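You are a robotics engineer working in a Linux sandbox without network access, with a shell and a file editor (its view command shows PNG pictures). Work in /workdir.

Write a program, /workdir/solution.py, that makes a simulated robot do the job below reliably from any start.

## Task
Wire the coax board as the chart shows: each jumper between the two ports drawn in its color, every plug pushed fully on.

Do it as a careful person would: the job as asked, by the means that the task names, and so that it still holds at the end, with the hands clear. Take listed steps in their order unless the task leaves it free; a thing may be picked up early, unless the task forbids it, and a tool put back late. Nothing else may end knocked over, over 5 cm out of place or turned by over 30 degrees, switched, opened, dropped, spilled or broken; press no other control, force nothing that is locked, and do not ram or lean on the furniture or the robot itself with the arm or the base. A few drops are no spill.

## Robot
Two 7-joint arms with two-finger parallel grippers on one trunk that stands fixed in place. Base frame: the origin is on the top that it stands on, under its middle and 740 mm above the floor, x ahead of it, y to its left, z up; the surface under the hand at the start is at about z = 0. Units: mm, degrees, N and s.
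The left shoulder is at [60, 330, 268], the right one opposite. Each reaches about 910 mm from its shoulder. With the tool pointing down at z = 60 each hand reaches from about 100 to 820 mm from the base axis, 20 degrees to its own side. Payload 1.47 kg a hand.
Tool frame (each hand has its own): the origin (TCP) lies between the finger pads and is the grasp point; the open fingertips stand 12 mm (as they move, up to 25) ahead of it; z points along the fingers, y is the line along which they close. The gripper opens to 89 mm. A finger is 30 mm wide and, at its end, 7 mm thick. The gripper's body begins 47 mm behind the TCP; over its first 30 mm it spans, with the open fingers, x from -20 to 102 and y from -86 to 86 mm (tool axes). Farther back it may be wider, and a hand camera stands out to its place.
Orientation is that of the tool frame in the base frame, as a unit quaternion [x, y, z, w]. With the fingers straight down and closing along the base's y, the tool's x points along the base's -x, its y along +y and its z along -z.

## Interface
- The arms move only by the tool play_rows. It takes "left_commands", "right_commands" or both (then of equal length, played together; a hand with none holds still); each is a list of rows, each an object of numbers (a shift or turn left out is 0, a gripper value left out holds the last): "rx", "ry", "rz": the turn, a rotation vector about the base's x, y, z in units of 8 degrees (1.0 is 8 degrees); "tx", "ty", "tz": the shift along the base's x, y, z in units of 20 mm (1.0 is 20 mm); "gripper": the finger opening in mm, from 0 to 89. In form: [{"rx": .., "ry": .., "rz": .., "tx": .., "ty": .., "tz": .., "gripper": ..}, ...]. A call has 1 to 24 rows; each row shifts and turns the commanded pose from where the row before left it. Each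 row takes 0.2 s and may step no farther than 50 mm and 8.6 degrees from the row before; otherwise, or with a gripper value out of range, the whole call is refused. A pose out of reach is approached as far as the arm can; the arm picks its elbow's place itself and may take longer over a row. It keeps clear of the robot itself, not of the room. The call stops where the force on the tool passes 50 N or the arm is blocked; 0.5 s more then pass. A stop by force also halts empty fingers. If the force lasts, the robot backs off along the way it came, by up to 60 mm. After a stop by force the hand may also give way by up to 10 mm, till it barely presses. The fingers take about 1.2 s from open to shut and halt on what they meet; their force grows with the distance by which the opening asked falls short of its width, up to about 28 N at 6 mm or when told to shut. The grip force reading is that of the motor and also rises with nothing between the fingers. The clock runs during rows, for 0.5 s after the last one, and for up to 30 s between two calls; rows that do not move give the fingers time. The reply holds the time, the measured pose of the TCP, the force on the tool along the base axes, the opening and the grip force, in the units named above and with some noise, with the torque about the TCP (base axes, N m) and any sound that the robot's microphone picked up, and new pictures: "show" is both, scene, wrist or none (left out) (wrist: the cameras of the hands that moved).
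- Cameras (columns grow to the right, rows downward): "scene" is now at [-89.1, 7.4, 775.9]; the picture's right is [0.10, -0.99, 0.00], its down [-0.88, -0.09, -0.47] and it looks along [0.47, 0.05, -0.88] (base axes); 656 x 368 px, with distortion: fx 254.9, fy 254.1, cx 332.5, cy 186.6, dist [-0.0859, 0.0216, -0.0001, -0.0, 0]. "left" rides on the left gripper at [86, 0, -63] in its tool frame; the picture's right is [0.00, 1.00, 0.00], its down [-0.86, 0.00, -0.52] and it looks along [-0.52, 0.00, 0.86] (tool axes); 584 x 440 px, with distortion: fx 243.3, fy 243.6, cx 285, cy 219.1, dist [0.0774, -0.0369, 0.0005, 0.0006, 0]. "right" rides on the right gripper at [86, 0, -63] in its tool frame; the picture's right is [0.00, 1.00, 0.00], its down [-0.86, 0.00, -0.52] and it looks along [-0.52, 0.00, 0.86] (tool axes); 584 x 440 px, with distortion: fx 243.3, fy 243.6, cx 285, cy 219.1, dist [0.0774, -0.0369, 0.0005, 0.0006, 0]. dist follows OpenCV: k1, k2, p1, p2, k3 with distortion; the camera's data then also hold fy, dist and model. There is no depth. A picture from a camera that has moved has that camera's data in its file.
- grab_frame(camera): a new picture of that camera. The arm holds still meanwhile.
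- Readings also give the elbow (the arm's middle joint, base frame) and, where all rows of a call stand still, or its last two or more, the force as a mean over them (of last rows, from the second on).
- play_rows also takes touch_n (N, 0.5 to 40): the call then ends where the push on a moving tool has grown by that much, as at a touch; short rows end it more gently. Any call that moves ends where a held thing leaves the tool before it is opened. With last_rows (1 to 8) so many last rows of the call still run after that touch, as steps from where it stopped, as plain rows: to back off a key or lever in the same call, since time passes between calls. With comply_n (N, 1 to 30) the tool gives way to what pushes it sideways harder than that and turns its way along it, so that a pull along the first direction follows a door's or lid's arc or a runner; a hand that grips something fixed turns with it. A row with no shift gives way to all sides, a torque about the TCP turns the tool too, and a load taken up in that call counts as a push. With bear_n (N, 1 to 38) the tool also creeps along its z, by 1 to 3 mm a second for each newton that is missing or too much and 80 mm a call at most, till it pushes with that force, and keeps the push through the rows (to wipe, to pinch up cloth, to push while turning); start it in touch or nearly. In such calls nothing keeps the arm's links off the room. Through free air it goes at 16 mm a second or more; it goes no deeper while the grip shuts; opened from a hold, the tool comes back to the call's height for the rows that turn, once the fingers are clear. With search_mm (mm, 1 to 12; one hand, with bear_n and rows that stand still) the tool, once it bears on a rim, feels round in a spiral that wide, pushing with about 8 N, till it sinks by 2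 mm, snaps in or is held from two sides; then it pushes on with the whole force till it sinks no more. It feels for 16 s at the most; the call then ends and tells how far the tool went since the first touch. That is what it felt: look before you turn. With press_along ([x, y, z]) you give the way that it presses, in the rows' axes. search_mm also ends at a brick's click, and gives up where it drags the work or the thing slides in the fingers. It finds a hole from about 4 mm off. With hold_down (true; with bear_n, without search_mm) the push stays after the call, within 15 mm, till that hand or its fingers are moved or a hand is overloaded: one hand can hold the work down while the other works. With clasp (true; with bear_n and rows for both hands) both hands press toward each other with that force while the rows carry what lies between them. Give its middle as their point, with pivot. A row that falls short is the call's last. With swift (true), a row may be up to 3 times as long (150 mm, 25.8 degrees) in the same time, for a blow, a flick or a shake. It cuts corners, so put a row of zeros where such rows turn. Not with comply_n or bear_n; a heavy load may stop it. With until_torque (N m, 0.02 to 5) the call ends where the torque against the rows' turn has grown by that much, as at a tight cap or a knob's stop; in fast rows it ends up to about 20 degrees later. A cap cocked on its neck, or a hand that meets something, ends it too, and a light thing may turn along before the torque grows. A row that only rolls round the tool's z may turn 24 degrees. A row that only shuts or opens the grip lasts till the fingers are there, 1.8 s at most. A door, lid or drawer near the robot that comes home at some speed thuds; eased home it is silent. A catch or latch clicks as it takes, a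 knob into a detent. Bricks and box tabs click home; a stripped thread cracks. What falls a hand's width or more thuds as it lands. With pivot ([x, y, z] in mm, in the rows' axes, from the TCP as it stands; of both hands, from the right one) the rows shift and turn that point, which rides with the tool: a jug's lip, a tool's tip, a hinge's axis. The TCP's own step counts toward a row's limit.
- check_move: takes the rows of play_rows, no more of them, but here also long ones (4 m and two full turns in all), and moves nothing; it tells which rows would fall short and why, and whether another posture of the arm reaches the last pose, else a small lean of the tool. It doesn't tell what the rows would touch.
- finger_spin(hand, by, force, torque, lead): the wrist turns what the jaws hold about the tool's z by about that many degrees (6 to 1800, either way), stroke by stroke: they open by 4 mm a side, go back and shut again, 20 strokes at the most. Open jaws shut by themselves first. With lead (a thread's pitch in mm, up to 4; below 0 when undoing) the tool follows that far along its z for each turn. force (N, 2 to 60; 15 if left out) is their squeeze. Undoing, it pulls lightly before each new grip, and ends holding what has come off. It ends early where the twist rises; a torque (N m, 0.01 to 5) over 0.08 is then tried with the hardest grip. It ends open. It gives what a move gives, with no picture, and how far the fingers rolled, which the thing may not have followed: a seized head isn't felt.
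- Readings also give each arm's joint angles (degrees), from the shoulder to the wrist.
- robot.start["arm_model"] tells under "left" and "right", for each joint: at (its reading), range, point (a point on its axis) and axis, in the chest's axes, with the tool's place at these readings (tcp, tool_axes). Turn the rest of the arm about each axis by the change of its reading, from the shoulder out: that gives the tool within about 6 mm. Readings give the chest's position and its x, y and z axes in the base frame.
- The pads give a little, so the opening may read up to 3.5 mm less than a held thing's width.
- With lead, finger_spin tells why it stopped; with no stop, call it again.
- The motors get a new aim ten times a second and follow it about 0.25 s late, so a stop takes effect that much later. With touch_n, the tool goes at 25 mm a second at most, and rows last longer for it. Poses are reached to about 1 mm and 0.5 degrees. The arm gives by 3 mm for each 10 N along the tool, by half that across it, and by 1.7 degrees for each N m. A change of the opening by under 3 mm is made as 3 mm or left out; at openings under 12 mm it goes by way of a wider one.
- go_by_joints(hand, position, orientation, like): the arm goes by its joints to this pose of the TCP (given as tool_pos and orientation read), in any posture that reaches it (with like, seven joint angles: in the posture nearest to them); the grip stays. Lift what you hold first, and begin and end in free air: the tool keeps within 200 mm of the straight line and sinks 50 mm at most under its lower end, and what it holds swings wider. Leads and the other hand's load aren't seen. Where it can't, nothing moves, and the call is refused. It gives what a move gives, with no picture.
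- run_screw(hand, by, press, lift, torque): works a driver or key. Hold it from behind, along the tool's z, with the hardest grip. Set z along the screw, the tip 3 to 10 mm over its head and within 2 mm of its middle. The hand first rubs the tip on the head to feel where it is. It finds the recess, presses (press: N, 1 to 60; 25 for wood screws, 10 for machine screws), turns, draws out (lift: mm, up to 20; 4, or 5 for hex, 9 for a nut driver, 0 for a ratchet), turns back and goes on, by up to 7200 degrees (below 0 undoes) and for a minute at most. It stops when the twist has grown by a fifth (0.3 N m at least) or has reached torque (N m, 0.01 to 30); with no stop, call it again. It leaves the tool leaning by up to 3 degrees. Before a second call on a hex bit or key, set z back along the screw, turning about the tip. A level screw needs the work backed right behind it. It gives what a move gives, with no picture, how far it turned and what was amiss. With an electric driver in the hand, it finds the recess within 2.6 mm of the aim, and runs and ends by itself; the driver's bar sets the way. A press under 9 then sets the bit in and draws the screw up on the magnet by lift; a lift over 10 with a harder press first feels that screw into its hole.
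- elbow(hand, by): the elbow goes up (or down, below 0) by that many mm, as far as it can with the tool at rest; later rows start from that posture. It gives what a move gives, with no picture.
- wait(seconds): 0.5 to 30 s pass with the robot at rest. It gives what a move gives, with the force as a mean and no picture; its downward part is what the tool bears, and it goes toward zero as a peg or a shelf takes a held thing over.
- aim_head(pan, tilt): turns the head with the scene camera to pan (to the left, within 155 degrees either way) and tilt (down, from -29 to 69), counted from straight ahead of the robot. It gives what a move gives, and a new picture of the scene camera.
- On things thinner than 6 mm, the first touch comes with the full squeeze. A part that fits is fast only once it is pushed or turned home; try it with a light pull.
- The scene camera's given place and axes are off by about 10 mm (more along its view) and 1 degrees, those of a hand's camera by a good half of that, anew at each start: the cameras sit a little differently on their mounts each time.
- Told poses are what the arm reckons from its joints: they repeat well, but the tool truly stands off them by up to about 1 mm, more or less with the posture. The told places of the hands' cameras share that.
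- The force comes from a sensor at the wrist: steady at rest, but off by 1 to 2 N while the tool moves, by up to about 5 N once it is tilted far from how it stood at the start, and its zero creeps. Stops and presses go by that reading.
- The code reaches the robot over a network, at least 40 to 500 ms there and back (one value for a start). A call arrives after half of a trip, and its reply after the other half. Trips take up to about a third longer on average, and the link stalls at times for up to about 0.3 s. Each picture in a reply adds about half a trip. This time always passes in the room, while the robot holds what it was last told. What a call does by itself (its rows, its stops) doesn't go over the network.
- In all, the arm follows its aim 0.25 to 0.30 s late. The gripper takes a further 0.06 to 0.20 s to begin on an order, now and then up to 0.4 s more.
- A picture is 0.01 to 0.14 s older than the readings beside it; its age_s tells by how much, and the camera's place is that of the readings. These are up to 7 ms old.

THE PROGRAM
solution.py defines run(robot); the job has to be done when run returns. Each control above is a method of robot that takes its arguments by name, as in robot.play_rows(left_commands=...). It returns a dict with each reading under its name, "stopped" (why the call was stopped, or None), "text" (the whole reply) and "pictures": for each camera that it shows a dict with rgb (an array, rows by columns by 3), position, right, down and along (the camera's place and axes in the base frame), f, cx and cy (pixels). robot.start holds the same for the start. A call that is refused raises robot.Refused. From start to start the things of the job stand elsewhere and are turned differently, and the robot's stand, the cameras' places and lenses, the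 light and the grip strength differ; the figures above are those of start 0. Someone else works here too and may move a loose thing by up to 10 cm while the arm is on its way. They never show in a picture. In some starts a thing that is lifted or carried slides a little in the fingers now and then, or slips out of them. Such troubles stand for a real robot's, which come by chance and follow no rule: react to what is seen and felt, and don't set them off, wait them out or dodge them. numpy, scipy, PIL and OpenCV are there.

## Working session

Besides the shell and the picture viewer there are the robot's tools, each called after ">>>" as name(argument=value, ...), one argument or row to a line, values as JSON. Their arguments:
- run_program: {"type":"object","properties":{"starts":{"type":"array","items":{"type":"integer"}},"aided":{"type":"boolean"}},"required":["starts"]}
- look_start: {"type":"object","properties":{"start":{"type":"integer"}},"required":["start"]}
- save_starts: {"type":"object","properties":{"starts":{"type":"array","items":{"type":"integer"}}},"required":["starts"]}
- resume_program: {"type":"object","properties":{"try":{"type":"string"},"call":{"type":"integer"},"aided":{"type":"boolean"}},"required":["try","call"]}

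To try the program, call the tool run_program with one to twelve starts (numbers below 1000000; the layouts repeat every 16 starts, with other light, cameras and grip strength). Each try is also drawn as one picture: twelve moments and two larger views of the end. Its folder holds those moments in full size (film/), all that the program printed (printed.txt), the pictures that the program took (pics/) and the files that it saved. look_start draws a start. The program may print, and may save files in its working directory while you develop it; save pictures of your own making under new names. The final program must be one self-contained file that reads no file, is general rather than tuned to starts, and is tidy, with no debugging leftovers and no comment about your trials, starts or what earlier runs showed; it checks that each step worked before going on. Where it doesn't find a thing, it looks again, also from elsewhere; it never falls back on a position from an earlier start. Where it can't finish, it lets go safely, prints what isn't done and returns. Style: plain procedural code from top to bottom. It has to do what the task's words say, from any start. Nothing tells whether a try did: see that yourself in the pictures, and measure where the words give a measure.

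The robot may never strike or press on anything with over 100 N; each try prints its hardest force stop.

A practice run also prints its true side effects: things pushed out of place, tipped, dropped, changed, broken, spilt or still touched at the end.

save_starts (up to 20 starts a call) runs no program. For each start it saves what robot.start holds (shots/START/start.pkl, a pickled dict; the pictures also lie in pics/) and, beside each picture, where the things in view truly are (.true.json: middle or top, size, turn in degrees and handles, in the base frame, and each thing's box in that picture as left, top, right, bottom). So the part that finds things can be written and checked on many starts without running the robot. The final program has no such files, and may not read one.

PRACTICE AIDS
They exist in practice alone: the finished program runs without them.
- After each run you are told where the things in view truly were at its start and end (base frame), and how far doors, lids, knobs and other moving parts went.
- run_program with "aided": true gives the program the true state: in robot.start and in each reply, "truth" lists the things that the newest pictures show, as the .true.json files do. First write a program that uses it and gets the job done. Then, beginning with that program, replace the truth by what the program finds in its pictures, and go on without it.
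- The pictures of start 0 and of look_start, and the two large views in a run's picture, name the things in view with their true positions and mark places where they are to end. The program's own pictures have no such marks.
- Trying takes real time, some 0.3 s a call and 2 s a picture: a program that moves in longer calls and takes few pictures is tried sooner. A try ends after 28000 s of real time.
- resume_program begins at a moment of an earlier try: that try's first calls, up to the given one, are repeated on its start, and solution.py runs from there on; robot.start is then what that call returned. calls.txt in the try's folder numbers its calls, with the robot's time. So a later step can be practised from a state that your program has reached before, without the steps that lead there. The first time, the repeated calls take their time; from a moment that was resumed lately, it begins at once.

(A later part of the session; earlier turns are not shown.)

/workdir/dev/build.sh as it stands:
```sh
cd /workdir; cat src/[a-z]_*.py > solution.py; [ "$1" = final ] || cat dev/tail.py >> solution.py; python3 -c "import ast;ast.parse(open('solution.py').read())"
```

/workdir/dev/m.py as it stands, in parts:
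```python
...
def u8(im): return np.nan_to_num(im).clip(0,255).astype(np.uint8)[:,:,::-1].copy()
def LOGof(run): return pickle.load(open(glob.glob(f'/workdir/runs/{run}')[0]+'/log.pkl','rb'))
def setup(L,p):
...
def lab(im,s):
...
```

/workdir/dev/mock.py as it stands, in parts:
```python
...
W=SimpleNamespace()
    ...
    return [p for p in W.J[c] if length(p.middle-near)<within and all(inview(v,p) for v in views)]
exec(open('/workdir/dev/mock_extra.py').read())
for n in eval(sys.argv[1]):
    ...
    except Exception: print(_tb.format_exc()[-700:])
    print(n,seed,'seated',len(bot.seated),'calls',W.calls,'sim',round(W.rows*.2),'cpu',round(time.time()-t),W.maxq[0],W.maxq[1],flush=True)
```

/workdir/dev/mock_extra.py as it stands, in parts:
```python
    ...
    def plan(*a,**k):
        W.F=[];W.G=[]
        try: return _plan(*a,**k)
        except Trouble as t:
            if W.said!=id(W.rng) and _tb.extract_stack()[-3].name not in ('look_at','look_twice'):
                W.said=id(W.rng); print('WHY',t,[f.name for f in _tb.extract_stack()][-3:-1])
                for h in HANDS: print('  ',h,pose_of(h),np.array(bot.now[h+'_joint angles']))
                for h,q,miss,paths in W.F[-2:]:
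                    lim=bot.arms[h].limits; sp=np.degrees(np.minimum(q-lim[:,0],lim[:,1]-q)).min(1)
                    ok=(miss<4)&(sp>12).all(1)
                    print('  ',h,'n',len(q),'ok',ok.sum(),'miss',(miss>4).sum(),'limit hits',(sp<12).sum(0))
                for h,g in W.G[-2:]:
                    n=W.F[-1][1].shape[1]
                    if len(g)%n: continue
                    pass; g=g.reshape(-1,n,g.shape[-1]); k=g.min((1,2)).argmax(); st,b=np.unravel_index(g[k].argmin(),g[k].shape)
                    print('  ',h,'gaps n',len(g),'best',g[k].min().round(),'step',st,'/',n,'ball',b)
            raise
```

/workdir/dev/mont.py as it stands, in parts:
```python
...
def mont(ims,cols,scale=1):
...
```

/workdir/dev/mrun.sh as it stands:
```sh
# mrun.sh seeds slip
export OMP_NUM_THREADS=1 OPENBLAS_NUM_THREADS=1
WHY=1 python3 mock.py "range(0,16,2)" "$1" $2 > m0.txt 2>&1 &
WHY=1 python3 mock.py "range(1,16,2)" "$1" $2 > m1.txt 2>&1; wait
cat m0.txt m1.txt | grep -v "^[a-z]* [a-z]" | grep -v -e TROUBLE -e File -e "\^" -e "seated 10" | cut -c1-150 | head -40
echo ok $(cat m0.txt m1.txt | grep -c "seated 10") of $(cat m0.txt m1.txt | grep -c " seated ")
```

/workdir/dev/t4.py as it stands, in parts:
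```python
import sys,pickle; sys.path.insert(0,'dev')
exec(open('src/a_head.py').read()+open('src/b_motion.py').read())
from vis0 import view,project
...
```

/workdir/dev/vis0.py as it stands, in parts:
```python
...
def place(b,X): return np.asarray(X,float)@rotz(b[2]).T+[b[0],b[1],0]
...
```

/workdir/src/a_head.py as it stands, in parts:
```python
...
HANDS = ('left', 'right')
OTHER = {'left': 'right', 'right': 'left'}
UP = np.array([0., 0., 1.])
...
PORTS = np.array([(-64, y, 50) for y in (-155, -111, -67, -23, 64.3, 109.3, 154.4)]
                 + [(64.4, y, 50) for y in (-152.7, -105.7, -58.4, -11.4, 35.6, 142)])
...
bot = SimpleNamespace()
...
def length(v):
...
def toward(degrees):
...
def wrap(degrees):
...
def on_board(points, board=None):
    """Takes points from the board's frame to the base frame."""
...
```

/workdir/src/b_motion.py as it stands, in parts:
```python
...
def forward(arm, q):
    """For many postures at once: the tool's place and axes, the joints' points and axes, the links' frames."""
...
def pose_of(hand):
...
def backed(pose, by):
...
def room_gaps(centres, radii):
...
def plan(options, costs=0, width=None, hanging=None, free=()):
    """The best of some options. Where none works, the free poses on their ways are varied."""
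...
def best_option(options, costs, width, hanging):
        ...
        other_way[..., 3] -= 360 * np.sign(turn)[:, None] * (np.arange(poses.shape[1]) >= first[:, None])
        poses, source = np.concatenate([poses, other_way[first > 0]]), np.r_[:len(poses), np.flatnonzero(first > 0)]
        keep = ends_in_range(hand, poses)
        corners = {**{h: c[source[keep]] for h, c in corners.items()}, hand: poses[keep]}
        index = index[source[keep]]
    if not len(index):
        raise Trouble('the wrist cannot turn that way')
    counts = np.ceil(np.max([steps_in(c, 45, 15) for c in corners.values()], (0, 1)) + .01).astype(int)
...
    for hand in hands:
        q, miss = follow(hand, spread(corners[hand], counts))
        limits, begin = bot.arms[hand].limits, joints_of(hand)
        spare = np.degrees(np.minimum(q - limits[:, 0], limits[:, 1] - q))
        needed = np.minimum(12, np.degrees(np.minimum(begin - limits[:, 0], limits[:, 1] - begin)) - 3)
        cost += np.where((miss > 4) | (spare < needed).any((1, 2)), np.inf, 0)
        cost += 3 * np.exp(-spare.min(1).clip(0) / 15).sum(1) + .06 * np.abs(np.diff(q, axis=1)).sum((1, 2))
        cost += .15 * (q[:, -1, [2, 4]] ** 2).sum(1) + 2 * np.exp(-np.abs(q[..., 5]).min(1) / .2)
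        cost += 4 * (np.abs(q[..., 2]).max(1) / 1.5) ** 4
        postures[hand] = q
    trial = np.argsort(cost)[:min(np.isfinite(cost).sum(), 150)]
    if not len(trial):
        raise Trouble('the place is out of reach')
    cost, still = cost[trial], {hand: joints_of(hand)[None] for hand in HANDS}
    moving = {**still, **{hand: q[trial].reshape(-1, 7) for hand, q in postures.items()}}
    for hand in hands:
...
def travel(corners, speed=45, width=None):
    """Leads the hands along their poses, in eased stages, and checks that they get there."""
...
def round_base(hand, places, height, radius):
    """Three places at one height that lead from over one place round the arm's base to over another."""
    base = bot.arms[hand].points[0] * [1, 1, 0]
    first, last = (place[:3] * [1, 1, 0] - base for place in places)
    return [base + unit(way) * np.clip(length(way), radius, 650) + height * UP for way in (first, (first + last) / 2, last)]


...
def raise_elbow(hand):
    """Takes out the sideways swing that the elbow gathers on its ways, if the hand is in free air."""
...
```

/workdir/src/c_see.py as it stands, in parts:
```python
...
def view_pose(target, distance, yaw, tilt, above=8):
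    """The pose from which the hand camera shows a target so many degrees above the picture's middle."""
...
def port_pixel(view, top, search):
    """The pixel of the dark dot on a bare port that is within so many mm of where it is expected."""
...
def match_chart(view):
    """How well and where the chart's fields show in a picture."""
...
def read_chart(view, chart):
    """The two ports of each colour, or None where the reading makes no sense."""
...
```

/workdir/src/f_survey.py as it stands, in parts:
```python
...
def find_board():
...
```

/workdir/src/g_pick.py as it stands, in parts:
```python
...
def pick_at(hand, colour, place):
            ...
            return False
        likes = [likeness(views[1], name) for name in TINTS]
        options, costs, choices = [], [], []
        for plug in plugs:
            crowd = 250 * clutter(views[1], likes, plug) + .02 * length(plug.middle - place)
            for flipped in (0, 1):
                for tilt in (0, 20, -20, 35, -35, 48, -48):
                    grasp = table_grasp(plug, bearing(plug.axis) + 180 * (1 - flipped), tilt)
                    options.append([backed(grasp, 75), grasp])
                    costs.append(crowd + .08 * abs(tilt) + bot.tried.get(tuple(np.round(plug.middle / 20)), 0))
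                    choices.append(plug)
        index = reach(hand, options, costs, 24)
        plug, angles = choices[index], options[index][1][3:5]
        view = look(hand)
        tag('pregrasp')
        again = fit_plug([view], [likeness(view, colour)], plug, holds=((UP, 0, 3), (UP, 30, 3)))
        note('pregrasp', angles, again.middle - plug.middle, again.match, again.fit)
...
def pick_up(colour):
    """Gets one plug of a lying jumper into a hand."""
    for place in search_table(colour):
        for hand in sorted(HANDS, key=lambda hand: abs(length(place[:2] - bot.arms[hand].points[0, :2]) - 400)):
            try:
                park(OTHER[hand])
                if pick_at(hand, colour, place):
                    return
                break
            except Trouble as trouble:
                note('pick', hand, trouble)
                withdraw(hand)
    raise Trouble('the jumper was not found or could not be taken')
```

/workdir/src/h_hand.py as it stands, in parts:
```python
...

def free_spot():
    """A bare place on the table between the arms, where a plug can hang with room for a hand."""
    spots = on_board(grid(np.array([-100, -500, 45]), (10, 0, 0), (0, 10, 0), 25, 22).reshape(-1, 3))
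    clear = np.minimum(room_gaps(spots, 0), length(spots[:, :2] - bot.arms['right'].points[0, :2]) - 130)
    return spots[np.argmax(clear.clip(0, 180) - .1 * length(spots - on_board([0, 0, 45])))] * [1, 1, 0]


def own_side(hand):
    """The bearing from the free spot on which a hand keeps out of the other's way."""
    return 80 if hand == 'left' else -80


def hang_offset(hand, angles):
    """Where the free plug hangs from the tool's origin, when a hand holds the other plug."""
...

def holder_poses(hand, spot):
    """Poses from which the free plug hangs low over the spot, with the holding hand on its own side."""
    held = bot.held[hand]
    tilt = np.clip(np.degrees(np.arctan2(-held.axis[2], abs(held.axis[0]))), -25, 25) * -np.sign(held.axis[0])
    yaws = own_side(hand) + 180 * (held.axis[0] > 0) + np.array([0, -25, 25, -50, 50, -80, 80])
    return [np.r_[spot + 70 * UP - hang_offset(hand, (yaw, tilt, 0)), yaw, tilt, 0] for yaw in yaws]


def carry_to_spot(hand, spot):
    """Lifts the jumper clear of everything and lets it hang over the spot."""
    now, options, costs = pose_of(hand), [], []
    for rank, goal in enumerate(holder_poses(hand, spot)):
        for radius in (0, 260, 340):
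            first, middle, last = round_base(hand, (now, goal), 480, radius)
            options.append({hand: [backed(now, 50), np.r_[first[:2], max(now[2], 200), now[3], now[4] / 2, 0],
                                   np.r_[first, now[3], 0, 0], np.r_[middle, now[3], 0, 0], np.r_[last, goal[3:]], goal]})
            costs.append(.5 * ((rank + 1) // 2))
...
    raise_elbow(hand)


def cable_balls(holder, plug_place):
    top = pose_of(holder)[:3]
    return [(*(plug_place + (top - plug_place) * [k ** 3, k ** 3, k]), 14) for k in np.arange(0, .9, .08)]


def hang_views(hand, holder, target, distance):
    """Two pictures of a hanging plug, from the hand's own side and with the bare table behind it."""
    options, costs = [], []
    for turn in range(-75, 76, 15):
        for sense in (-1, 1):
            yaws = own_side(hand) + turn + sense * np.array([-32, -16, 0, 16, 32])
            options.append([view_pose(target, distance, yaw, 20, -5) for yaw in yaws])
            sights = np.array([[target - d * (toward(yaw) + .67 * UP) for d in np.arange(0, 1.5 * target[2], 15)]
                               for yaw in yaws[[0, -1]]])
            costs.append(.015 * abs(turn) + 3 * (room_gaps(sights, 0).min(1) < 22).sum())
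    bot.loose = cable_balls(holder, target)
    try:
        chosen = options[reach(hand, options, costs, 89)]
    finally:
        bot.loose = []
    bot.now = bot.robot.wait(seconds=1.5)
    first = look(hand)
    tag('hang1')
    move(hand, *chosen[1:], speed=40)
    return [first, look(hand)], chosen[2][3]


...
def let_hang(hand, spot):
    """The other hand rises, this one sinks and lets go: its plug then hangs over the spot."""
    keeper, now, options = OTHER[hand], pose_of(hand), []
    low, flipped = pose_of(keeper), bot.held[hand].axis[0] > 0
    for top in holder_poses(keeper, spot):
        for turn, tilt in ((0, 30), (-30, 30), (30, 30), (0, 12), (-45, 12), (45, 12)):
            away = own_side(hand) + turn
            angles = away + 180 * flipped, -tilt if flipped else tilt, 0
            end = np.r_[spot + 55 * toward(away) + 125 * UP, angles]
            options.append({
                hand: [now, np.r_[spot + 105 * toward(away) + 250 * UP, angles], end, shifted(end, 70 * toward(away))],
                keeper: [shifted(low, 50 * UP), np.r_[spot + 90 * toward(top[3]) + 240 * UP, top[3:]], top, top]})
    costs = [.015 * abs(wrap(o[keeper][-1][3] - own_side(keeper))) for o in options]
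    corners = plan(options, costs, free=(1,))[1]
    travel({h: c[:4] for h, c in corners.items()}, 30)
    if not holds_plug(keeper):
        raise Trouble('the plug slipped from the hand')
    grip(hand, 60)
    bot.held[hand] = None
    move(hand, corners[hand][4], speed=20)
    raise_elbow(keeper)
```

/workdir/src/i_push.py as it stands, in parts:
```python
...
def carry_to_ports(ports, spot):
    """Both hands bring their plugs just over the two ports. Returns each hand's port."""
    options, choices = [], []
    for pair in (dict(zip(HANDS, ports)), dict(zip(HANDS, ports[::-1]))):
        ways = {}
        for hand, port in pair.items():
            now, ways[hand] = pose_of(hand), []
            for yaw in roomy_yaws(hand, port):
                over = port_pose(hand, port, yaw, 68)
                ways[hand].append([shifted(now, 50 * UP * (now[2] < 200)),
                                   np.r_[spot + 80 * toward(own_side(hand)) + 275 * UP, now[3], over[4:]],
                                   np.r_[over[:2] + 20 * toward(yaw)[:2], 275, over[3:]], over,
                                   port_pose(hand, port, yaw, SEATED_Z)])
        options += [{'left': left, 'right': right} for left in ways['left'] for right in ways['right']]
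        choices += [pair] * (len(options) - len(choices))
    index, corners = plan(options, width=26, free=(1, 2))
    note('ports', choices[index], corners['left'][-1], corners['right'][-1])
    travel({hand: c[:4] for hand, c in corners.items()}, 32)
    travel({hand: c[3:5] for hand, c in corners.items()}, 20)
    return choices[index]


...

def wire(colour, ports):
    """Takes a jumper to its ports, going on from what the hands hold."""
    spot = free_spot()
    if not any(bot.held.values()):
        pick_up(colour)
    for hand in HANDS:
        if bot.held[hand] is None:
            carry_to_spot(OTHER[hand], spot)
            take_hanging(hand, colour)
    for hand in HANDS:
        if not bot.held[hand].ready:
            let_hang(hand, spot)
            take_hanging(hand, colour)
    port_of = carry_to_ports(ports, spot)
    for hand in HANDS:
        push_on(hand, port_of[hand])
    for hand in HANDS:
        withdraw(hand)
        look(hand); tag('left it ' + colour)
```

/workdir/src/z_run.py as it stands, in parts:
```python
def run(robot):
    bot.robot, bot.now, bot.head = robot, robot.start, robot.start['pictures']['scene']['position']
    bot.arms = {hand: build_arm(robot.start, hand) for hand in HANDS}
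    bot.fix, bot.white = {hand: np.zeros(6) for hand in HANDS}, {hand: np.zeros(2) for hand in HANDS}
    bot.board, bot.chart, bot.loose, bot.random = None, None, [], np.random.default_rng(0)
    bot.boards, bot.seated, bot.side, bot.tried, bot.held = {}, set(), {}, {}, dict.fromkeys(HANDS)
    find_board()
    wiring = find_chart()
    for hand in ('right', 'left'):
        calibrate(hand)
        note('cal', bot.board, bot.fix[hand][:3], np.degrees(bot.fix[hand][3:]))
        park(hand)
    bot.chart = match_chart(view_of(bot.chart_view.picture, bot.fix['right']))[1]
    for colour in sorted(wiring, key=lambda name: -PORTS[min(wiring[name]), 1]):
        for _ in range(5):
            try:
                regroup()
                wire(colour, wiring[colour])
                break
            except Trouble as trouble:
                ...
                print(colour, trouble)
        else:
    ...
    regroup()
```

```bash
cd /workdir && python3 - <<'E'
def sub(f,a,b):
    s=open(f).read(); assert s.count(a)==1,(f,a,s.count(a)); open(f,'w').write(s.replace(a,b))
sub('src/g_pick.py',"key=lambda hand: abs(length(place[:2] - bot.arms[hand].points[0, :2]) - 400))","key=lambda hand: length(place - bot.arms[hand].points[0]))")
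sub('src/g_pick.py',"options.append([backed(grasp, 75), grasp])","options.append([backed(grasp, 75), grasp, backed(grasp, 50)])")
sub('src/b_motion.py',"2 * np.exp(-np.abs(q[..., 5]).min(1) / .2)","3 * np.exp(-q[..., 5].min(1).clip(-.4) / .25)")
sub('src/h_hand.py','''def free_spot():
    """A bare place on the table between the arms, where a plug can hang with room for a hand."""''','''def free_spot(attempt):
    """A place over bare table between the arms, where a plug can hang with room for a hand."""''')
sub('src/h_hand.py',"points[0, :2]) - 130)","points[0, :2]) - 170)")
sub('src/h_hand.py',"    return spots[np.argmax(clear.clip(0, 180) - .1 * length(spots - on_board([0, 0, 45])))] * [1, 1, 0]\n",
"""    best = np.argmax(clear.clip(0, 180) - .1 * length(spots - on_board([0, 0, 45])))
    spot = np.r_[spots[best, :2], 70 + (170 - clear[best]).clip(0) / 2]
    return spot + min(attempt, 3) * bot.random.uniform((-15, -15, 0), (20, 20, 20))
""")
sub('src/h_hand.py',"spot + 70 * UP - hang_offset","spot - hang_offset")
sub('src/h_hand.py',"spot + 55 * toward(away) + 125 * UP","spot + 55 * toward(away) + 55 * UP")
sub('src/h_hand.py',"spot + 105 * toward(away) + 250 * UP","spot + 105 * toward(away) + 180 * UP")
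sub('src/h_hand.py',"spot + 90 * toward(top[3]) + 240 * UP","spot + 90 * toward(top[3]) + 170 * UP")
sub('src/i_push.py',"np.r_[spot + 80 * toward(own_side(hand)) + 275 * UP, now[3], over[4:]]","np.r_[spot[:2] + 80 * toward(own_side(hand))[:2], 275, now[3], over[4:]]")
sub('src/i_push.py',"def wire(colour, ports):","def wire(colour, ports, spot):")
sub('src/i_push.py',"    spot = free_spot()\n","")
sub('src/z_run.py',"for _ in range(5):","for attempt in range(6):")
sub('src/z_run.py',"wire(colour, wiring[colour])","wire(colour, wiring[colour], free_spot(attempt))")
sub('dev/mrun.sh',"echo ok","echo troubles; cat m0.txt m1.txt | grep TROUBLE | sed 's/.*TROUBLE [a-z]* //' | sort | uniq -c; echo ok")
E
cd dev && sh mrun.sh [0,1,2] 0
```

```text
WHY there is no clear way ['hang_views', 'reach']
   left [238. -33. 436.  30.   0.   0.] [ 64. -11.   0.  94.   0.  97.  94.]
   right [ 370. -217.  420.   20.   -0.    0.] [  8. -26.   8. 110.   4.  96.  -4.]
   right n 174 ok 47 miss 17 limit hits [  0  68   0 125   0  10  45]
   right n 169 ok 55 miss 10 limit hits [  0  56   0 110   0   5  45]
   right gaps n 47 best -11.0 step 52 / 53 ball 42
   right gaps n 55 best -11.0 step 43 / 53 ball 42
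   miss right [28.]
WHY there is no clear way ['hang_views', 'reach']
   left [238. -33. 436.  30.   0.   0.] [ 64. -11.   0.  94.   0.  97.  94.]
   right [ 370. -217.  420.   20.    0.    0.] [  2. -26.  13. 110.   6.  96.  -6.]
   right n 175 ok 48 miss 15 limit hits [  0  75   0 124   0  10  45]
   right n 169 ok 54 miss 11 limit hits [  1  59   1 108   0   5  45]
   right gaps n 48 best -15.0 step 52 / 53 ball 42
   right gaps n 54 best -13.0 step 43 / 53 ball 42
0 1 seated 4 calls 139 sim 446 cpu 38 [ 90.  52.  82. 164.  66. 118. 157.] [ 82.  74.  35. 166.  58. 109. 130.]
WHY there is no clear way ['hang_views', 'reach']
   left [238. -33. 436.  30.   0.   0.] [ 64. -11.   0.  94.   0.  97.  94.]
   right [ 370. -217.  420.   20.   -0.    0.] [ 11. -26.   6. 110.   3.  96.  -3.]
   right n 174 ok 47 miss 17 limit hits [  0  65   0 125   0  10  45]
   right n 169 ok 54 miss 10 limit hits [  0  49   0 109   0   4  45]
   right gaps n 47 best -7.0 step 52 / 53 ball 42
   right gaps n 54 best -10.0 step 43 / 53 ball 42
   miss right [27.]
WHY there is no clear way ['wire', 'carry_to_ports']
   left [ 330. -201.  361.  160.   25.    0.] [  70.   10.   -0.   90.  -21.   65. -124.]
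   right [ 412. -243.   80.  -78.   32.    4.] [ 15.  -0. -16. 147.  47.  47.  41.]
   left n 148 ok 42 miss 87 limit hits [ 3 51  2 66  0 36 70]
   right n 148 ok 29 miss 80 limit hits [ 0 26  4 60  3  1 76]
   left gaps n 8 best -26.0 step 35 / 74 ball 16
   right gaps n 8 best -27.0 step 35 / 74 ball 9
2 0 seated 0 calls 48 sim 150 cpu 20 [ 60.  55.  61. 159.  78.  99. 167.] [ 86.  58.  43. 157.  47. 110. 129.]
WHY there is no clear way ['wire', 'carry_to_ports']
   left [ 330. -201.  361.  160.   25.    0.] [  70.   10.   -0.   90.  -21.   65. -124.]
   right [ 412. -245.   79.  -77.   42.    5.] [ 13.   5. -20. 144.  54.  58.  31.]
   left n 145 ok 41 miss 85 limit hits [ 3 50  2 64  0 36 69]
   right n 145 ok 29 miss 79 limit hits [ 0 18  4 62  3  0 72]
   left gaps n 9 best -24.0 step 31 / 74 ball 17
   right gaps n 9 best -27.0 step 35 / 74 ball 9
2 1 seated 0 calls 48 sim 151 cpu 20 [ 60.  55.  61. 159.  68.  99. 167.] [ 86.  58.  43. 153.  54. 110. 129.]
troubles
     42 the place is out of reach ['run', 'wire', 'carry_to_spot', 'plan', 'plan', 'best_option']
      2 the place is out of reach ['run', 'wire', 'take_hanging', 'plan', 'plan', 'best_option']
     24 there is no clear way ['run', 'wire', 'carry_to_ports', 'plan', 'plan', 'best_option']
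      3 there is no clear way ['run', 'wire', 'take_hanging', 'hang_views', 'reach', 'plan', 'plan', 'best_option']
ok 37 of 48
```

```bash
cd /workdir/dev && cat m0.txt m1.txt | grep -A3 "WHY.*carry_to_spot" | cut -c1-120 | head -24; cat m0.txt m1.txt | grep " seated " | grep -v "seated 10" | cut -c1-20 | tr '\n' ';'
```

```text
WHY the place is out of reach ['wire', 'carry_to_spot']
   left [417. 470.  30. 114. -20.   0.] [-31.  11.  17. 142. -39.  38. 133.]
   right [ 370. -443.  420.  -70.    0.    0.] [ -2. -26. -13. 110.  -6.  96.  56.]
   left n 102 ok 0 miss 99 limit hits [ 0  0  0 47  0  2 38]
--
WHY the place is out of reach ['wire', 'carry_to_spot']
   left [331. 519.  26.  72.   0.   0.] [-28.   0.  -7. 158.   0.  22.  37.]
   right [ 370. -443.  420.   30.    0.    0.] [-20. -26.  -0. 110.   0.  96. -50.]
   left n 143 ok 0 miss 143 limit hits [ 0  1  0 55  0  6 34]
--
WHY the place is out of reach ['wire', 'carry_to_spot']
   left [350. 520.  26.  88.   0.   0.] [-54.   3.  20. 154.  -2.  23.  56.]
   right [ 370. -443.  420. -120.    0.    0.] [-20. -26.  -0. 110.  -0.  96. 100.]
   left n 101 ok 0 miss 101 limit hits [ 0  0  0 31  0  4  4]
--
WHY the place is out of reach ['wire', 'carry_to_spot']
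   left [341. 535.  26.  88.   0.   0.] [-34.   3.  -2. 154.   0.  23.  52.]
   right [ 370. -443.  420. -120.    0.    0.] [-20. -26.  -0. 110.  -0.  96. 100.]
   left n 132 ok 0 miss 132 limit hits [ 0  0  0 46  0  4 34]
--
WHY the place is out of reach ['wire', 'carry_to_spot']
   left [347. 529.  26.  88.   0.   0.] [-33.   3.  -1. 154.   0.  23.  53.]
   right [ 370. -443.  420. -120.    0.    0.] [-20. -26.  -0. 110.  -0.  96. 100.]
   left n 132 ok 0 miss 132 limit hits [ 0  0  0 45  0  5 35]
0 1 seated 4 calls 1;2 0 seated 0 calls 4;2 1 seated 0 calls 4;2 2 seated 0 calls 4;3 1 seated 8 calls 2;5 0 seated 2 calls 9;5 1 seated 2 calls 9;5 2 seated 2 calls 7;11 0 seated 2 calls ;11 1 seated 2 calls ;11 2 seated 2 calls ;
```

```bash
cd /workdir && python3 - <<'E'
def sub(f,a,b):
    s=open(f).read(); assert s.count(a)==1,(f,a,s.count(a)); open(f,'w').write(s.replace(a,b))
s=open('src/h_hand.py').read()
a=s.index("    clear = np.minimum(room_gaps(spots, 0)"); b=s.index("def own_side")
s=s[:a]+'''    clear = room_gaps(spots, 0)
    left, right = (length(spots[:, :2] - bot.arms[hand].points[0, :2]) for hand in HANDS)
    best = np.argmax(clear.clip(0, 160) - (left - 510).clip(0) - (300 - right).clip(0) - .1 * left)
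    spot = np.r_[spots[best, :2], 70 + (150 - clear[best]).clip(0) / 2]
    return spot + min(attempt, 3) * bot.random.uniform((-15, -15, 0), (15, 15, 15))


'''+s[b:]
open('src/h_hand.py','w').write(s)
sub('src/b_motion.py',"np.clip(length(way), radius, 650)","np.clip(length(way), radius, 800 - .75 * height)")
sub('src/h_hand.py',"round_base(hand, (now, goal), 480, radius)","round_base(hand, (now, goal), 470, radius)")
sub('dev/mock.py',"W.maxq[0],W.maxq[1],flush","free_spot(0),W.maxq[0],W.maxq[1],flush")
E
cd dev && sh mrun.sh [0,1,2] 0; cat m0.txt m1.txt | grep " 0 seated" | cut -c1-70
```

```text
WHY there is no clear way ['hang_views', 'reach']
   left [238. -18. 430.  30.   0.   0.] [ 63. -14.   0.  98.   0.  96.  93.]
   right [ 370. -217.  420.   20.    0.   -0.] [ -3. -27.  16. 110.   7.  96.  -8.]
   right n 169 ok 55 miss 10 limit hits [  1  58   1 108   0   5  46]
   right n 168 ok 54 miss 14 limit hits [  0  58   0 109   0  11  42]
   right gaps n 54 best -23.0 step 47 / 56 ball 42
0 0 seated 6 calls 150 sim 492 cpu 30 [172. -56.  93.] [ 88.  43.  55. 161.  60. 121. 154.] [ 82.  74. 155. 165. 123. 109. 144.]
WHY there is no clear way ['hang_views', 'reach']
   left [238. -18. 430.  30.   0.   0.] [ 63. -14.   0.  98.   0.  96.  93.]
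   right [ 370. -217.  420.   70.    0.    0.] [ 20. -26.  -0. 110.  -0.  96. -50.]
   right n 166 ok 43 miss 6 limit hits [  0  37   0 120   0   1  52]
   right n 159 ok 47 miss 8 limit hits [  0  31   0 108   0   3  55]
   right gaps n 47 best -12.0 step 50 / 51 ball 42
WHY there is no clear way ['hang_views', 'reach']
   left [238. -18. 430.  30.   0.   0.] [ 63. -14.   0.  98.   0.  96.  93.]
   right [ 370. -217.  420.   20.    0.    0.] [  7. -26.   9. 110.   4.  96.  -4.]
   right n 179 ok 50 miss 13 limit hits [  1  60   0 126   0   6  47]
   right n 174 ok 48 miss 16 limit hits [  0  58   0 122   0   9  45]
   right gaps n 48 best -10.0 step 52 / 53 ball 42
4 0 seated 0 calls 38 sim 137 cpu 15 [ 268. -110.   70.] [ 73.  45.  60. 166.  70. 138. 145.] [ 81.  56.  41. 130.  27. 105. 136.]
WHY there is no clear way ['hang_views', 'reach']
   left [ 279.  -49.  436. -100.   20.    0.] [ 67.  12.  -0.  66. -12. 118. -37.]
   right [ 370. -443.  420. -120.    0.    0.] [-20. -26.  -0. 110.   0.  96. 100.]
   right n 185 ok 43 miss 15 limit hits [  0  21   0 128   0   7  67]
   right n 187 ok 47 miss 18 limit hits [  2  15   1 128   0   7  74]
   right gaps n 47 best -6.0 step 85 / 86 ball 40
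4 1 seated 0 calls 39 sim 142 cpu 14 [ 268. -110.   70.] [ 73.  49.  65. 169.  73. 138. 145.] [ 81.  56.  41. 130.  27. 105. 136.]
WHY there is no clear way ['hang_views', 'reach']
   left [ 279.  -49.  436. -100.   20.    0.] [ 67.  12.  -0.  66. -12. 118. -37.]
   right [ 370. -443.  420. -120.    0.    0.] [-20. -26.  -0. 110.   0.  96. 100.]
   right n 185 ok 43 miss 15 limit hits [  0  21   0 128   0   7  67]
   right n 187 ok 47 miss 18 limit hits [  2  15   1 128   0   7  74]
   right gaps n 47 best -6.0 step 85 / 86 ball 40
4 2 seated 0 calls 38 sim 137 cpu 15 [ 268. -110.   70.] [ 73.  45.  65. 165.  72. 138. 152.] [ 81.  56.  41. 130.  27. 105. 136.]
WHY there is no clear way ['hang_views', 'reach']
   left [ 277.  -49.  436. -100.   20.   -0.] [ 67.  12.  -0.  67. -12. 118. -37.]
   right [ 370. -443.  420. -120.    0.    0.] [-20. -26.  -0. 110.  -0.  96. 100.]
   right n 185 ok 43 miss 15 limit hits [  0  19   0 128   0   6  68]
   right n 187 ok 47 miss 18 limit hits [  2  16   1 128   0   8  74]
   right gaps n 47 best -6.0 step 85 / 86 ball 40
troubles
      4 the place is out of reach ['run', 'regroup', 'park', 'reach', 'plan', 'plan', 'best_option']
      1 the place is out of reach ['run', 'regroup', 'withdraw', 'plan', 'plan', 'best_option']
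     37 the place is out of reach ['run', 'wire', 'carry_to_spot', 'plan', 'plan', 'best_option']
      1 the place is out of reach ['run', 'wire', 'withdraw', 'plan', 'plan', 'best_option']
      2 there is no clear way ['run', 'regroup', 'park', 'reach', 'plan', 'plan', 'best_option']
     12 there is no clear way ['run', 'wire', 'carry_to_ports', 'plan', 'plan', 'best_option']
     27 there is no clear way ['run', 'wire', 'take_hanging', 'hang_views', 'reach', 'plan', 'plan', 'best_option']
ok 35 of 48
0 0 seated 6 calls 150 sim 492 cpu 30 [172. -56.  93.] [ 88.  43.  55.
2 0 seated 10 calls 246 sim 776 cpu 16 [ 274. -118.   70.] [ 82.  58. 
4 0 seated 0 calls 38 sim 137 cpu 15 [ 268. -110.   70.] [ 73.  45.  6
6 0 seated 0 calls 36 sim 129 cpu 15 [ 266. -110.   70.] [ 88.  55.  6
8 0 seated 0 calls 33 sim 115 cpu 9 [ 278. -121.   70.] [ 86.  53.  70
10 0 seated 10 calls 254 sim 841 cpu 16 [ 280. -122.   70.] [ 71.  58.
12 0 seated 10 calls 248 sim 802 cpu 16 [ 264. -110.   70.] [ 87.  60.
14 0 seated 10 calls 251 sim 835 cpu 18 [ 270. -110.   70.] [ 87.  58.
1 0 seated 10 calls 249 sim 799 cpu 16 [ 278. -118.   70.] [ 73.  56. 
3 0 seated 10 calls 249 sim 810 cpu 16 [ 275. -114.   70.] [ 79.  55. 
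5 0 seated 10 calls 260 sim 858 cpu 19 [ 288. -130.   70.] [ 87.  56. 
7 0 seated 10 calls 249 sim 830 cpu 15 [ 268. -110.   70.] [ 87.  56. 
9 0 seated 10 calls 247 sim 820 cpu 16 [ 258. -102.   70.] [ 88.  60. 
11 0 seated 10 calls 254 sim 851 cpu 16 [ 270. -110.   70.] [ 85.  45.
13 0 seated 10 calls 256 sim 854 cpu 17 [ 268. -114.   70.] [ 72.  61.
15 0 seated 10 calls 244 sim 772 cpu 16 [ 276. -114.   70.] [ 79.  58.
```

```bash
cd /workdir && python3 - <<'E'
def sub(f,a,b):
    s=open(f).read(); assert s.count(a)==1,(f,a,s.count(a)); open(f,'w').write(s.replace(a,b))
s=open('src/h_hand.py').read()
a=s.index("def holder_poses"); b=s.index("def cable_balls")
s=s[:a]+'''def holder_poses(hand, spot):
    """Poses from which the free plug hangs at the spot, with the holding hand leaning to its own side; and their costs."""
    flipped, poses, costs = bot.held[hand].axis[0] > 0, [], []
    for tilt in (25, 8):
        for turn in (0, -25, 25, -50, 50):
            angles = own_side(hand) + turn + 180 * flipped, -tilt if flipped else tilt, 0
            poses.append(np.r_[spot - hang_offset(hand, angles), angles])
            costs.append(.06 * abs(turn) + .1 * (25 - tilt))
    return zip(poses, costs)


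def carry_to_spot(hand, spot):
    """Lifts the jumper clear of everything and lets it hang over the spot."""
    now, options, costs = pose_of(hand), [], []
    for goal, cost in holder_poses(hand, spot):
        for radius in (0, 260, 340):
            first, middle, last = round_base(hand, (now, goal), 470, radius)
            options.append({hand: [backed(now, 50), np.r_[first[:2], max(now[2], 200), now[3], now[4] / 2, 0],
                                   np.r_[first, now[3], 0, 0], np.r_[middle, now[3], 0, 0], np.r_[last, goal[3:]], goal]})
            costs.append(cost)
    travel(plan(options, costs, hanging=(3, 5), free=(1, 2, 3))[1], 32)
    raise_elbow(hand)


'''+s[b:]
open('src/h_hand.py','w').write(s)
sub('src/h_hand.py',"keeper, now, options = OTHER[hand], pose_of(hand), []","keeper, now, options, costs = OTHER[hand], pose_of(hand), [], []")
sub('src/h_hand.py',"for top in holder_poses(keeper, spot):","for top, cost in holder_poses(keeper, spot):")
sub('src/h_hand.py',"    costs = [.015 * abs(wrap(o[keeper][-1][3] - own_side(keeper))) for o in options]\n","            costs.append(cost)\n")
sub('src/h_hand.py',"((0, 30), (-30, 30), (30, 30), (0, 12), (-45, 12), (45, 12))","((0, 30), (-30, 30), (30, 30), (-45, 15), (45, 15))")
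sub('src/h_hand.py','''        for sense in (-1, 1):
            yaws = own_side(hand) + turn + sense * np.array([-32, -16, 0, 16, 32])
            options.append([view_pose(target, distance, yaw, 20, -5) for yaw in yaws])
''','''        for arc, tilt in ((30, 20), (-30, 20), (20, 30), (-20, 30)):
            yaws = own_side(hand) + turn + arc * np.linspace(-1, 1, 5)
            options.append([view_pose(target, distance, yaw, tilt, tilt - 25) for yaw in yaws])
''')
sub('src/h_hand.py',"costs.append(.015 * abs(turn) + 3 *","costs.append(.015 * abs(turn) - .1 * abs(arc) + 3 *")
sub('src/h_hand.py',"(left - 510).clip(0) - (300 - right).clip(0) - .1 * left","(left - 540).clip(0) - (325 - right).clip(0) - .1 * left")
sub('src/b_motion.py',"    cost, postures = costs[index].astype(float), {}","    cost, postures = costs[index] + 4 * bot.attempt * bot.random.random(len(index)), {}")
sub('src/h_hand.py',"def free_spot(attempt):","def free_spot():")
sub('src/h_hand.py',"min(attempt, 3)","min(bot.attempt, 3)")
sub('src/z_run.py',"for attempt in range(6):","for bot.attempt in range(6):")
sub('src/z_run.py',"free_spot(attempt)","free_spot()")
sub('src/z_run.py',"    find_board()\n","    bot.attempt = 0\n    find_board()\n")
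sub('dev/mock.py',"free_spot(0)","free_spot()")
sub('dev/mock_extra.py',"'limit hits',(sp<12).sum(0))","'limit hits',(sp<12).sum(0),end=' ')\n                    k=(miss+(12-sp).clip(0).sum(1)).argmin(); e=length(forward(bot.arms[h],q[k])[0]-paths[k,:,:3]); st=e.argmax() if miss[k]>4 else np.minimum(q[k]-lim[:,0],lim[:,1]-q[k]).min(1).argmin(); print(round(miss[k]),st,len(e),paths[k,st],np.degrees(q[k,st]))")
sub('dev/mock_extra.py',"W.F[-2:]","W.F[:len(a[0][0])]")
sub('dev/mock_extra.py',"W.G[-2:]","W.G[-len(a[0][0]):]")
sub('dev/mrun.sh',"cut -c1-150 | head -40","sed 's/  */ /g;s/\\.//g' | cut -c1-150 | head -${3:-36}")
E
cd dev && sh mrun.sh [0,1,2] 0
```

```text
WHY there is no clear way ['wire', 'carry_to_ports']
 left [179 -41 107 37 37 4] [ 23 0 32 143 50 52 54]
 right [ 178 -112 389 -80 25 -0] [ 4 -62 14 137 38 101 100]
 left n 198 ok 88 miss 22 limit hits [ 0 44 0 99 0 0 44] 0 4 34 [179 22 246 37 38 1] [ 19 -29 21 144 47 81 59]
 right n 198 ok 129 miss 29 limit hits [ 0 0 0 0 0 0 47] 0 28 34 [ 271 136 275 -140 38 0] [-21 -75 69 131 76 59 162]
 left gaps n 57 best 50 step 39 / 71 ball 0
 right gaps n 57 best -60 step 38 / 71 ball 4
WHY there is no clear way ['wire', 'carry_to_ports']
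 left [180 -39 106 33 45 -2] [ 24 1 28 145 59 54 41]
 right [ 178 -112 389 -80 25 0] [ 2 -62 15 137 39 102 99]
 left n 198 ok 88 miss 22 limit hits [ 0 44 0 99 0 0 44] 0 2 34 [179 -18 186 33 43 -2] [ 22 -15 25 144 54 69 50]
 right n 198 ok 126 miss 32 limit hits [ 0 0 0 0 0 0 47] 0 28 34 [ 271 136 275 -140 38 0] [-22 -78 69 130 78 61 161]
 left gaps n 54 best 40 step 37 / 72 ball 0
 right gaps n 54 best -10 step 70 / 72 ball 0
 miss left [13]
 miss left [9]
WHY there is no clear way ['pick_at', 'reach']
 left [149 85 131 180 -35 0] [ 26 -15 22 150 32 73 -151]
 right [ 370 -443 420 80 0 0] [ -6 -26 -9 110 -4 96 -95]
 left n 126 ok 29 miss 44 limit hits [10 37 0 64 9 9 51] 0 34 53 [128 55 116 210 -10 0] [ 31 -36 41 162 42 54 -111]
 left gaps n 22 best -100 step 85 / 88 ball 40
 26 pick left there is no clear way
WHY there is no clear way ['pick_at', 'reach']
 left [ 190 111 131 -180 -35 0] [ 27 -12 13 148 25 74 -154]
 right [ 370 -443 420 -120 0 0] [-20 -26 -0 110 0 96 100]
 left n 99 ok 31 miss 22 limit hits [ 0 21 0 51 2 2 19] 0 0 51 [ 196 102 170 -180 -30 0] [ 28 -19 14 146 24 78 -150]
 left gaps n 26 best -10 step 80 / 83 ball 2
 26 pick left there is no clear way
WHY there is no clear way ['pick_at', 'reach']
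 left [191 133 131 180 -35 0] [ 27 -15 10 150 23 75 -156]
 right [ 370 -443 420 -120 0 0] [-20 -26 -0 110 0 96 100]
 left n 99 ok 24 miss 25 limit hits [ 0 27 0 57 1 4 17] 0 34 51 [157 96 112 210 -4 0] [ 34 -41 35 167 33 53 -110]
 left gaps n 19 best -20 step 80 / 83 ball 2
 26 pick left there is no clear way
WHY there is no clear way ['wire', 'carry_to_spot']
 left [138 28 30 115 -48 0] [ 40 35 33 117 -9 81 -162]
troubles
      3 there is no clear way ['run', 'regroup', 'park', 'reach', 'plan', 'plan', 'best_option']
      4 there is no clear way ['run', 'wire', 'carry_to_ports', 'plan', 'plan', 'best_option']
      1 there is no clear way ['run', 'wire', 'carry_to_spot', 'plan', 'plan', 'best_option']
ok 48 of 48
```

```bash
cd /workdir && sh dev/build.sh
```

```text
(no output)
```

>>> run_program(
  starts=[17,16,19,22],
  aided=true,
)

```text
start 17: the program ran to its end; ended at 17 s after 9 calls; force stops 0; side effects: none; picture: runs/016_start17/film.png
truly, at the start (base frame, mm): orange coax jumper middle [138.0, -124.0, 3.0]; orange coax plug middle [135.0, -18.0, 7.0], turned 65.0 degrees; orange coax plug middle [182.0, -27.0, 7.0], turned 18.0 degrees; white coax jumper middle [370.0, 595.0, 3.0]; white coax plug middle [298.0, 516.0, 7.0], turned -20.0 degrees; white coax plug middle [340.0, 493.0, 7.0], turned 145.0 degrees; red coax jumper middle [185.0, 658.0, 3.0]; red coax plug middle [222.0, 558.0, 7.0], turned 53.0 degrees; red coax plug middle [262.0, 584.0, 7.0], turned -153.0 degrees; blue coax jumper middle [323.0, -101.0, 3.0]; blue coax plug middle [347.0, 3.0, 7.0], turned 17.0 degrees; blue coax plug middle [390.0, -18.0, 7.0], turned -15.0 degrees; green coax jumper middle [537.0, 581.0, 3.0]; green coax plug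 middle [469.0, 499.0, 7.0], turned -17.0 degrees; green coax plug middle [512.0, 478.0, 7.0], turned 148.0 degrees; wiring chart middle [587.0, 195.0, 133.0], turned -94.0 degrees
truly, at the end (base frame, mm): orange coax jumper middle [138.0, -124.0, 3.0]; orange coax plug middle [135.0, -18.0, 7.0], turned 65.0 degrees; orange coax plug middle [182.0, -27.0, 7.0], turned 18.0 degrees; white coax jumper middle [370.0, 595.0, 3.0]; white coax plug middle [298.0, 516.0, 7.0], turned -20.0 degrees; white coax plug middle [340.0, 493.0, 7.0], turned 145.0 degrees; red coax jumper middle [185.0, 658.0, 3.0]; red coax plug middle [222.0, 558.0, 7.0], turned 53.0 degrees; red coax plug middle [262.0, 584.0, 7.0], turned -153.0 degrees; blue coax jumper middle [323.0, -101.0, 3.0]; blue coax plug middle [347.0, 3.0, 7.0], turned 17.0 degrees; blue coax plug middle [390.0, -18.0, 7.0], turned -15.0 degrees; green coax jumper middle [537.0, 581.0, 3.0]; green coax plug middle [469.0, 499.0, 7.0], turned -17.0 degrees; green coax plug middle [512.0, 478.0, 7.0], turned 148.0 degrees; wiring chart middle [587.0, 195.0, 133.0], turned -94.0 degrees
EXC ):
  File "solution.py", line 1339, in run
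    try: _run(_Spy(robot))
         ~~~~^^^^^^^^^^^^^
  File "solution.py", line 1294, in run
    wiring = find_chart()
  File "solution.py", line 876, in find_chart
    raise Trouble('the chart cannot be read')
<run_path>.Trouble: the chart cannot be read

start 16: the program ran to its end; ended at 581 s after 218 calls; force stops 0; side effects: cx red lead a is still touched; cx red lead b is still touched; cx red lead is still touched; picture: runs/016_start16/film.png
truly, at the start (base frame, mm): orange coax jumper middle [111.0, -65.0, 3.0]; orange coax plug middle [119.0, 41.0, 7.0], turned 60.0 degrees; orange coax plug middle [165.0, 27.0, 7.0], turned 13.0 degrees; white coax jumper middle [653.0, 476.0, 3.0]; white coax plug middle [585.0, 394.0, 7.0], turned -17.0 degrees; white coax plug middle [628.0, 373.0, 7.0], turned 148.0 degrees; red coax jumper middle [399.0, 529.0, 3.0]; red coax plug middle [343.0, 438.0, 7.0], turned 1.0 degrees; red coax plug middle [389.0, 423.0, 7.0], turned 155.0 degrees; blue coax jumper middle [166.0, -159.0, 3.0]; blue coax plug middle [169.0, -52.0, 7.0], turned 29.0 degrees; blue coax plug middle [215.0, -64.0, 7.0], turned -4.0 degrees; green coax jumper middle [779.0, 264.0, 3.0]; green coax plug middle [691.0, 205.0, 7.0], turned -34.0 degrees; green coax plug middle [726.0, 172.0, 7.0], turned 132.0 degrees; wiring chart middle [565.0, -26.0, 133.0], turned -131.0 degrees
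truly, at the end (base frame, mm): orange coax jumper middle [555.0, 293.0, 119.0]; orange coax plug middle [545.0, 218.0, 60.0], turned -26.0 degrees; orange coax plug middle [463.0, 319.0, 59.0], turned -35.0 degrees; white coax jumper middle [343.0, 229.0, 69.0]; white coax plug middle [338.0, 194.0, 59.0], turned -102.0 degrees; white coax plug middle [400.0, 255.0, 59.0], turned -134.0 degrees; red coax jumper middle [339.0, 114.0, 183.0]; red coax plug middle [295.0, 182.0, 85.0], turned 73.0 degrees; red coax plug middle [371.0, 45.0, 88.0], turned 113.0 degrees; blue coax jumper middle [166.0, -159.0, 3.0]; blue coax plug middle [169.0, -52.0, 7.0], turned 29.0 degrees; blue coax plug middle [215.0, -64.0, 7.0], turned -4.0 degrees; wiring chart middle [565.0, -26.0, 133.0], turned -131.0 degrees
red the plug does not go on splitter 1
red the place is out of reach
red the place is out of reach
red the place is out of reach
red the place is out of reach
red the place is out of reach

start 19: the program ran to its end; ended at 1176 s after 480 calls; force stops 0; side effects: cx red lead a is still touched; picture: runs/016_start19/film.png
truly, at the start (base frame, mm): orange coax jumper middle [228.0, -152.0, 5.0]; orange coax plug middle [190.0, -53.0, 7.0], turned 8.0 degrees; orange coax plug middle [237.0, -46.0, 8.0], turned -5.0 degrees; white coax jumper middle [293.0, 647.0, 5.0]; white coax plug middle [325.0, 545.0, 7.0], turned -149.0 degrees; white coax plug middle [366.0, 569.0, 7.0], turned -148.0 degrees; red coax jumper middle [196.0, 629.0, 3.0]; blue coax jumper middle [273.0, -97.0, 3.0]; blue coax plug middle [292.0, 7.0, 7.0], turned -20.0 degrees; blue coax plug middle [337.0, -10.0, 7.0], turned -20.0 degrees; green coax jumper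 middle [351.0, 581.0, 3.0]; green coax plug middle [371.0, 477.0, 7.0], turned 51.0 degrees; green coax plug middle [415.0, 496.0, 7.0], turned -165.0 degrees; wiring chart middle [592.0, 351.0, 133.0], turned -92.0 degrees
truly, at the end (base frame, mm): orange coax jumper middle [305.0, 358.0, 92.0]; orange coax plug middle [380.0, 390.0, 59.0], turned 156.0 degrees; orange coax plug middle [252.0, 403.0, 59.0], turned 171.0 degrees; white coax jumper middle [192.0, 268.0, 98.0]; white coax plug middle [252.0, 226.0, 59.0], turned -84.0 degrees; white coax plug middle [252.0, 313.0, 59.0], turned 120.0 degrees; red coax jumper middle [317.0, -91.0, 460.0]; red coax plug middle [328.0, -138.0, 560.0], turned -129.0 degrees; red coax plug middle [338.0, -80.0, 282.0], turned 107.0 degrees; blue coax jumper middle [273.0, -97.0, 3.0]; blue coax plug middle [292.0, 7.0, 7.0], turned -22.0 degrees; blue coax plug middle [337.0, -10.0, 7.0], turned -22.0 degrees; green coax jumper middle [350.0, 581.0, 3.0]; green coax plug middle [371.0, 477.0, 7.0], turned 30.0 degrees; green coax plug middle [415.0, 496.0, 7.0], turned -158.0 degrees
red the hanging plug could not be taken
red the hanging plug could not be taken
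red the hanging plug could not be taken
red the hanging plug could not be taken
red the hanging plug could not be taken
red the hanging plug could not be taken

start 22: the program ran to its end; ended at 62 s after 22 calls; force stops 0; side effects: none; picture: runs/016_start22/film.png
truly, at the start (base frame, mm): orange coax jumper middle [93.0, -100.0, 3.0]; orange coax plug middle [102.0, 6.0, 7.0], turned 59.0 degrees; orange coax plug middle [148.0, -9.0, 7.0], turned 12.0 degrees; white coax jumper middle [341.0, 630.0, 4.0]; white coax plug middle [335.0, 522.0, 8.0], turned -91.0 degrees; white coax plug middle [354.0, 532.0, 7.0], turned 130.0 degrees; red coax jumper middle [317.0, 633.0, 6.0]; red coax plug middle [220.0, 588.0, 7.0], turned -47.0 degrees; red coax plug middle [265.0, 532.0, 7.0], turned -39.0 degrees; blue coax jumper middle [279.0, -79.0, 3.0]; blue coax plug middle [206.0, -1.0, 7.0], turned 73.0 degrees; blue coax plug middle [248.0, 23.0, 7.0], turned 41.0 degrees; green coax jumper middle [546.0, 587.0, 3.0]; green coax plug middle [506.0, 488.0, 7.0], turned 0.0 degrees; green coax plug middle [553.0, 481.0, 7.0], turned 166.0 degrees; wiring chart middle [603.0, 228.0, 133.0], turned -93.0 degrees
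truly, at the end (base frame, mm): orange coax jumper middle [93.0, -100.0, 3.0]; orange coax plug middle [102.0, 6.0, 7.0], turned 59.0 degrees; orange coax plug middle [148.0, -9.0, 7.0], turned 12.0 degrees; white coax jumper middle [341.0, 630.0, 4.0]; white coax plug middle [335.0, 522.0, 8.0], turned -91.0 degrees; white coax plug middle [354.0, 532.0, 7.0], turned 130.0 degrees; red coax jumper middle [317.0, 633.0, 6.0]; red coax plug middle [220.0, 588.0, 7.0], turned -47.0 degrees; red coax plug middle [265.0, 532.0, 7.0], turned -39.0 degrees; blue coax plug middle [206.0, -1.0, 7.0], turned 73.0 degrees; blue coax plug middle [248.0, 23.0, 7.0], turned 41.0 degrees; green coax jumper middle [546.0, 587.0, 3.0]; green coax plug middle [506.0, 488.0, 7.0], turned 0.0 degrees; green coax plug middle [553.0, 481.0, 7.0], turned 166.0 degrees; wiring chart middle [603.0, 228.0, 133.0], turned -93.0 degrees
EXC y", line 1339, in run
    try: _run(_Spy(robot))
         ~~~~^^^^^^^^^^^^^
  File "solution.py", line 1296, in run
    calibrate(hand)
    ~~~~~~~~~^^^^^^
  File "solution.py", line 897, in calibrate
    raise Trouble('the ports are not to be seen')
<run_path>.Trouble: the ports are not to be seen
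```

```bash
cd /workdir/dev && cat > t11.py <<'E'
from m import *
ims=[]
L=LOGof('016_start17')
for p in L['pics']:
    v=setup(L,p); sc,ch=match_chart(v); print(17,bot.board,round(float(sc),2),ch,read_chart(v,ch)); ims.append(lab(u8(p['rgb']),17))
L=LOGof('016_start22'); print(L['notes'][0][:150])
for p in L['pics']:
    v=setup(L,p); print(22,p['cam'],p['call'],bot.board,sum(port_pixel(v,t,16) is not None for t in on_board(PORTS))); ims.append(lab(u8(p['rgb']),'22 '+p['cam']))
cv2.imwrite('a.png',mont(ims,5,.55))
E
python3 t11.py
```

```text
17 [338. 246.   0.] 0.56 [488.78 199.83  -4.  ] None
17 [338. 246.   0.] 0.54 [488.92 201.83  -4.  ] None
17 [338. 246.   0.] 0.55 [488.95 202.53  -4.  ] None
[6 12s] elbow right [  47.   24.   20.   72.  -29.   71. -123.] [ 3. -0. -4.  0.  2. -0. -1.]
22 right 5 [290.04 239.47   2.5 ] 0
22 right 8 [290.04 239.47   2.5 ] 0
22 right 10 [290.04 239.47   2.5 ] 0
22 right 12 [290.04 239.47   2.5 ] 2
22 right 16 [290.04 239.47   2.5 ] 1
22 right 18 [290.04 239.47   2.5 ] 0
22 right 20 [290.04 239.47   2.5 ] 1
22 right 22 [290.04 239.47   2.5 ] 0
```

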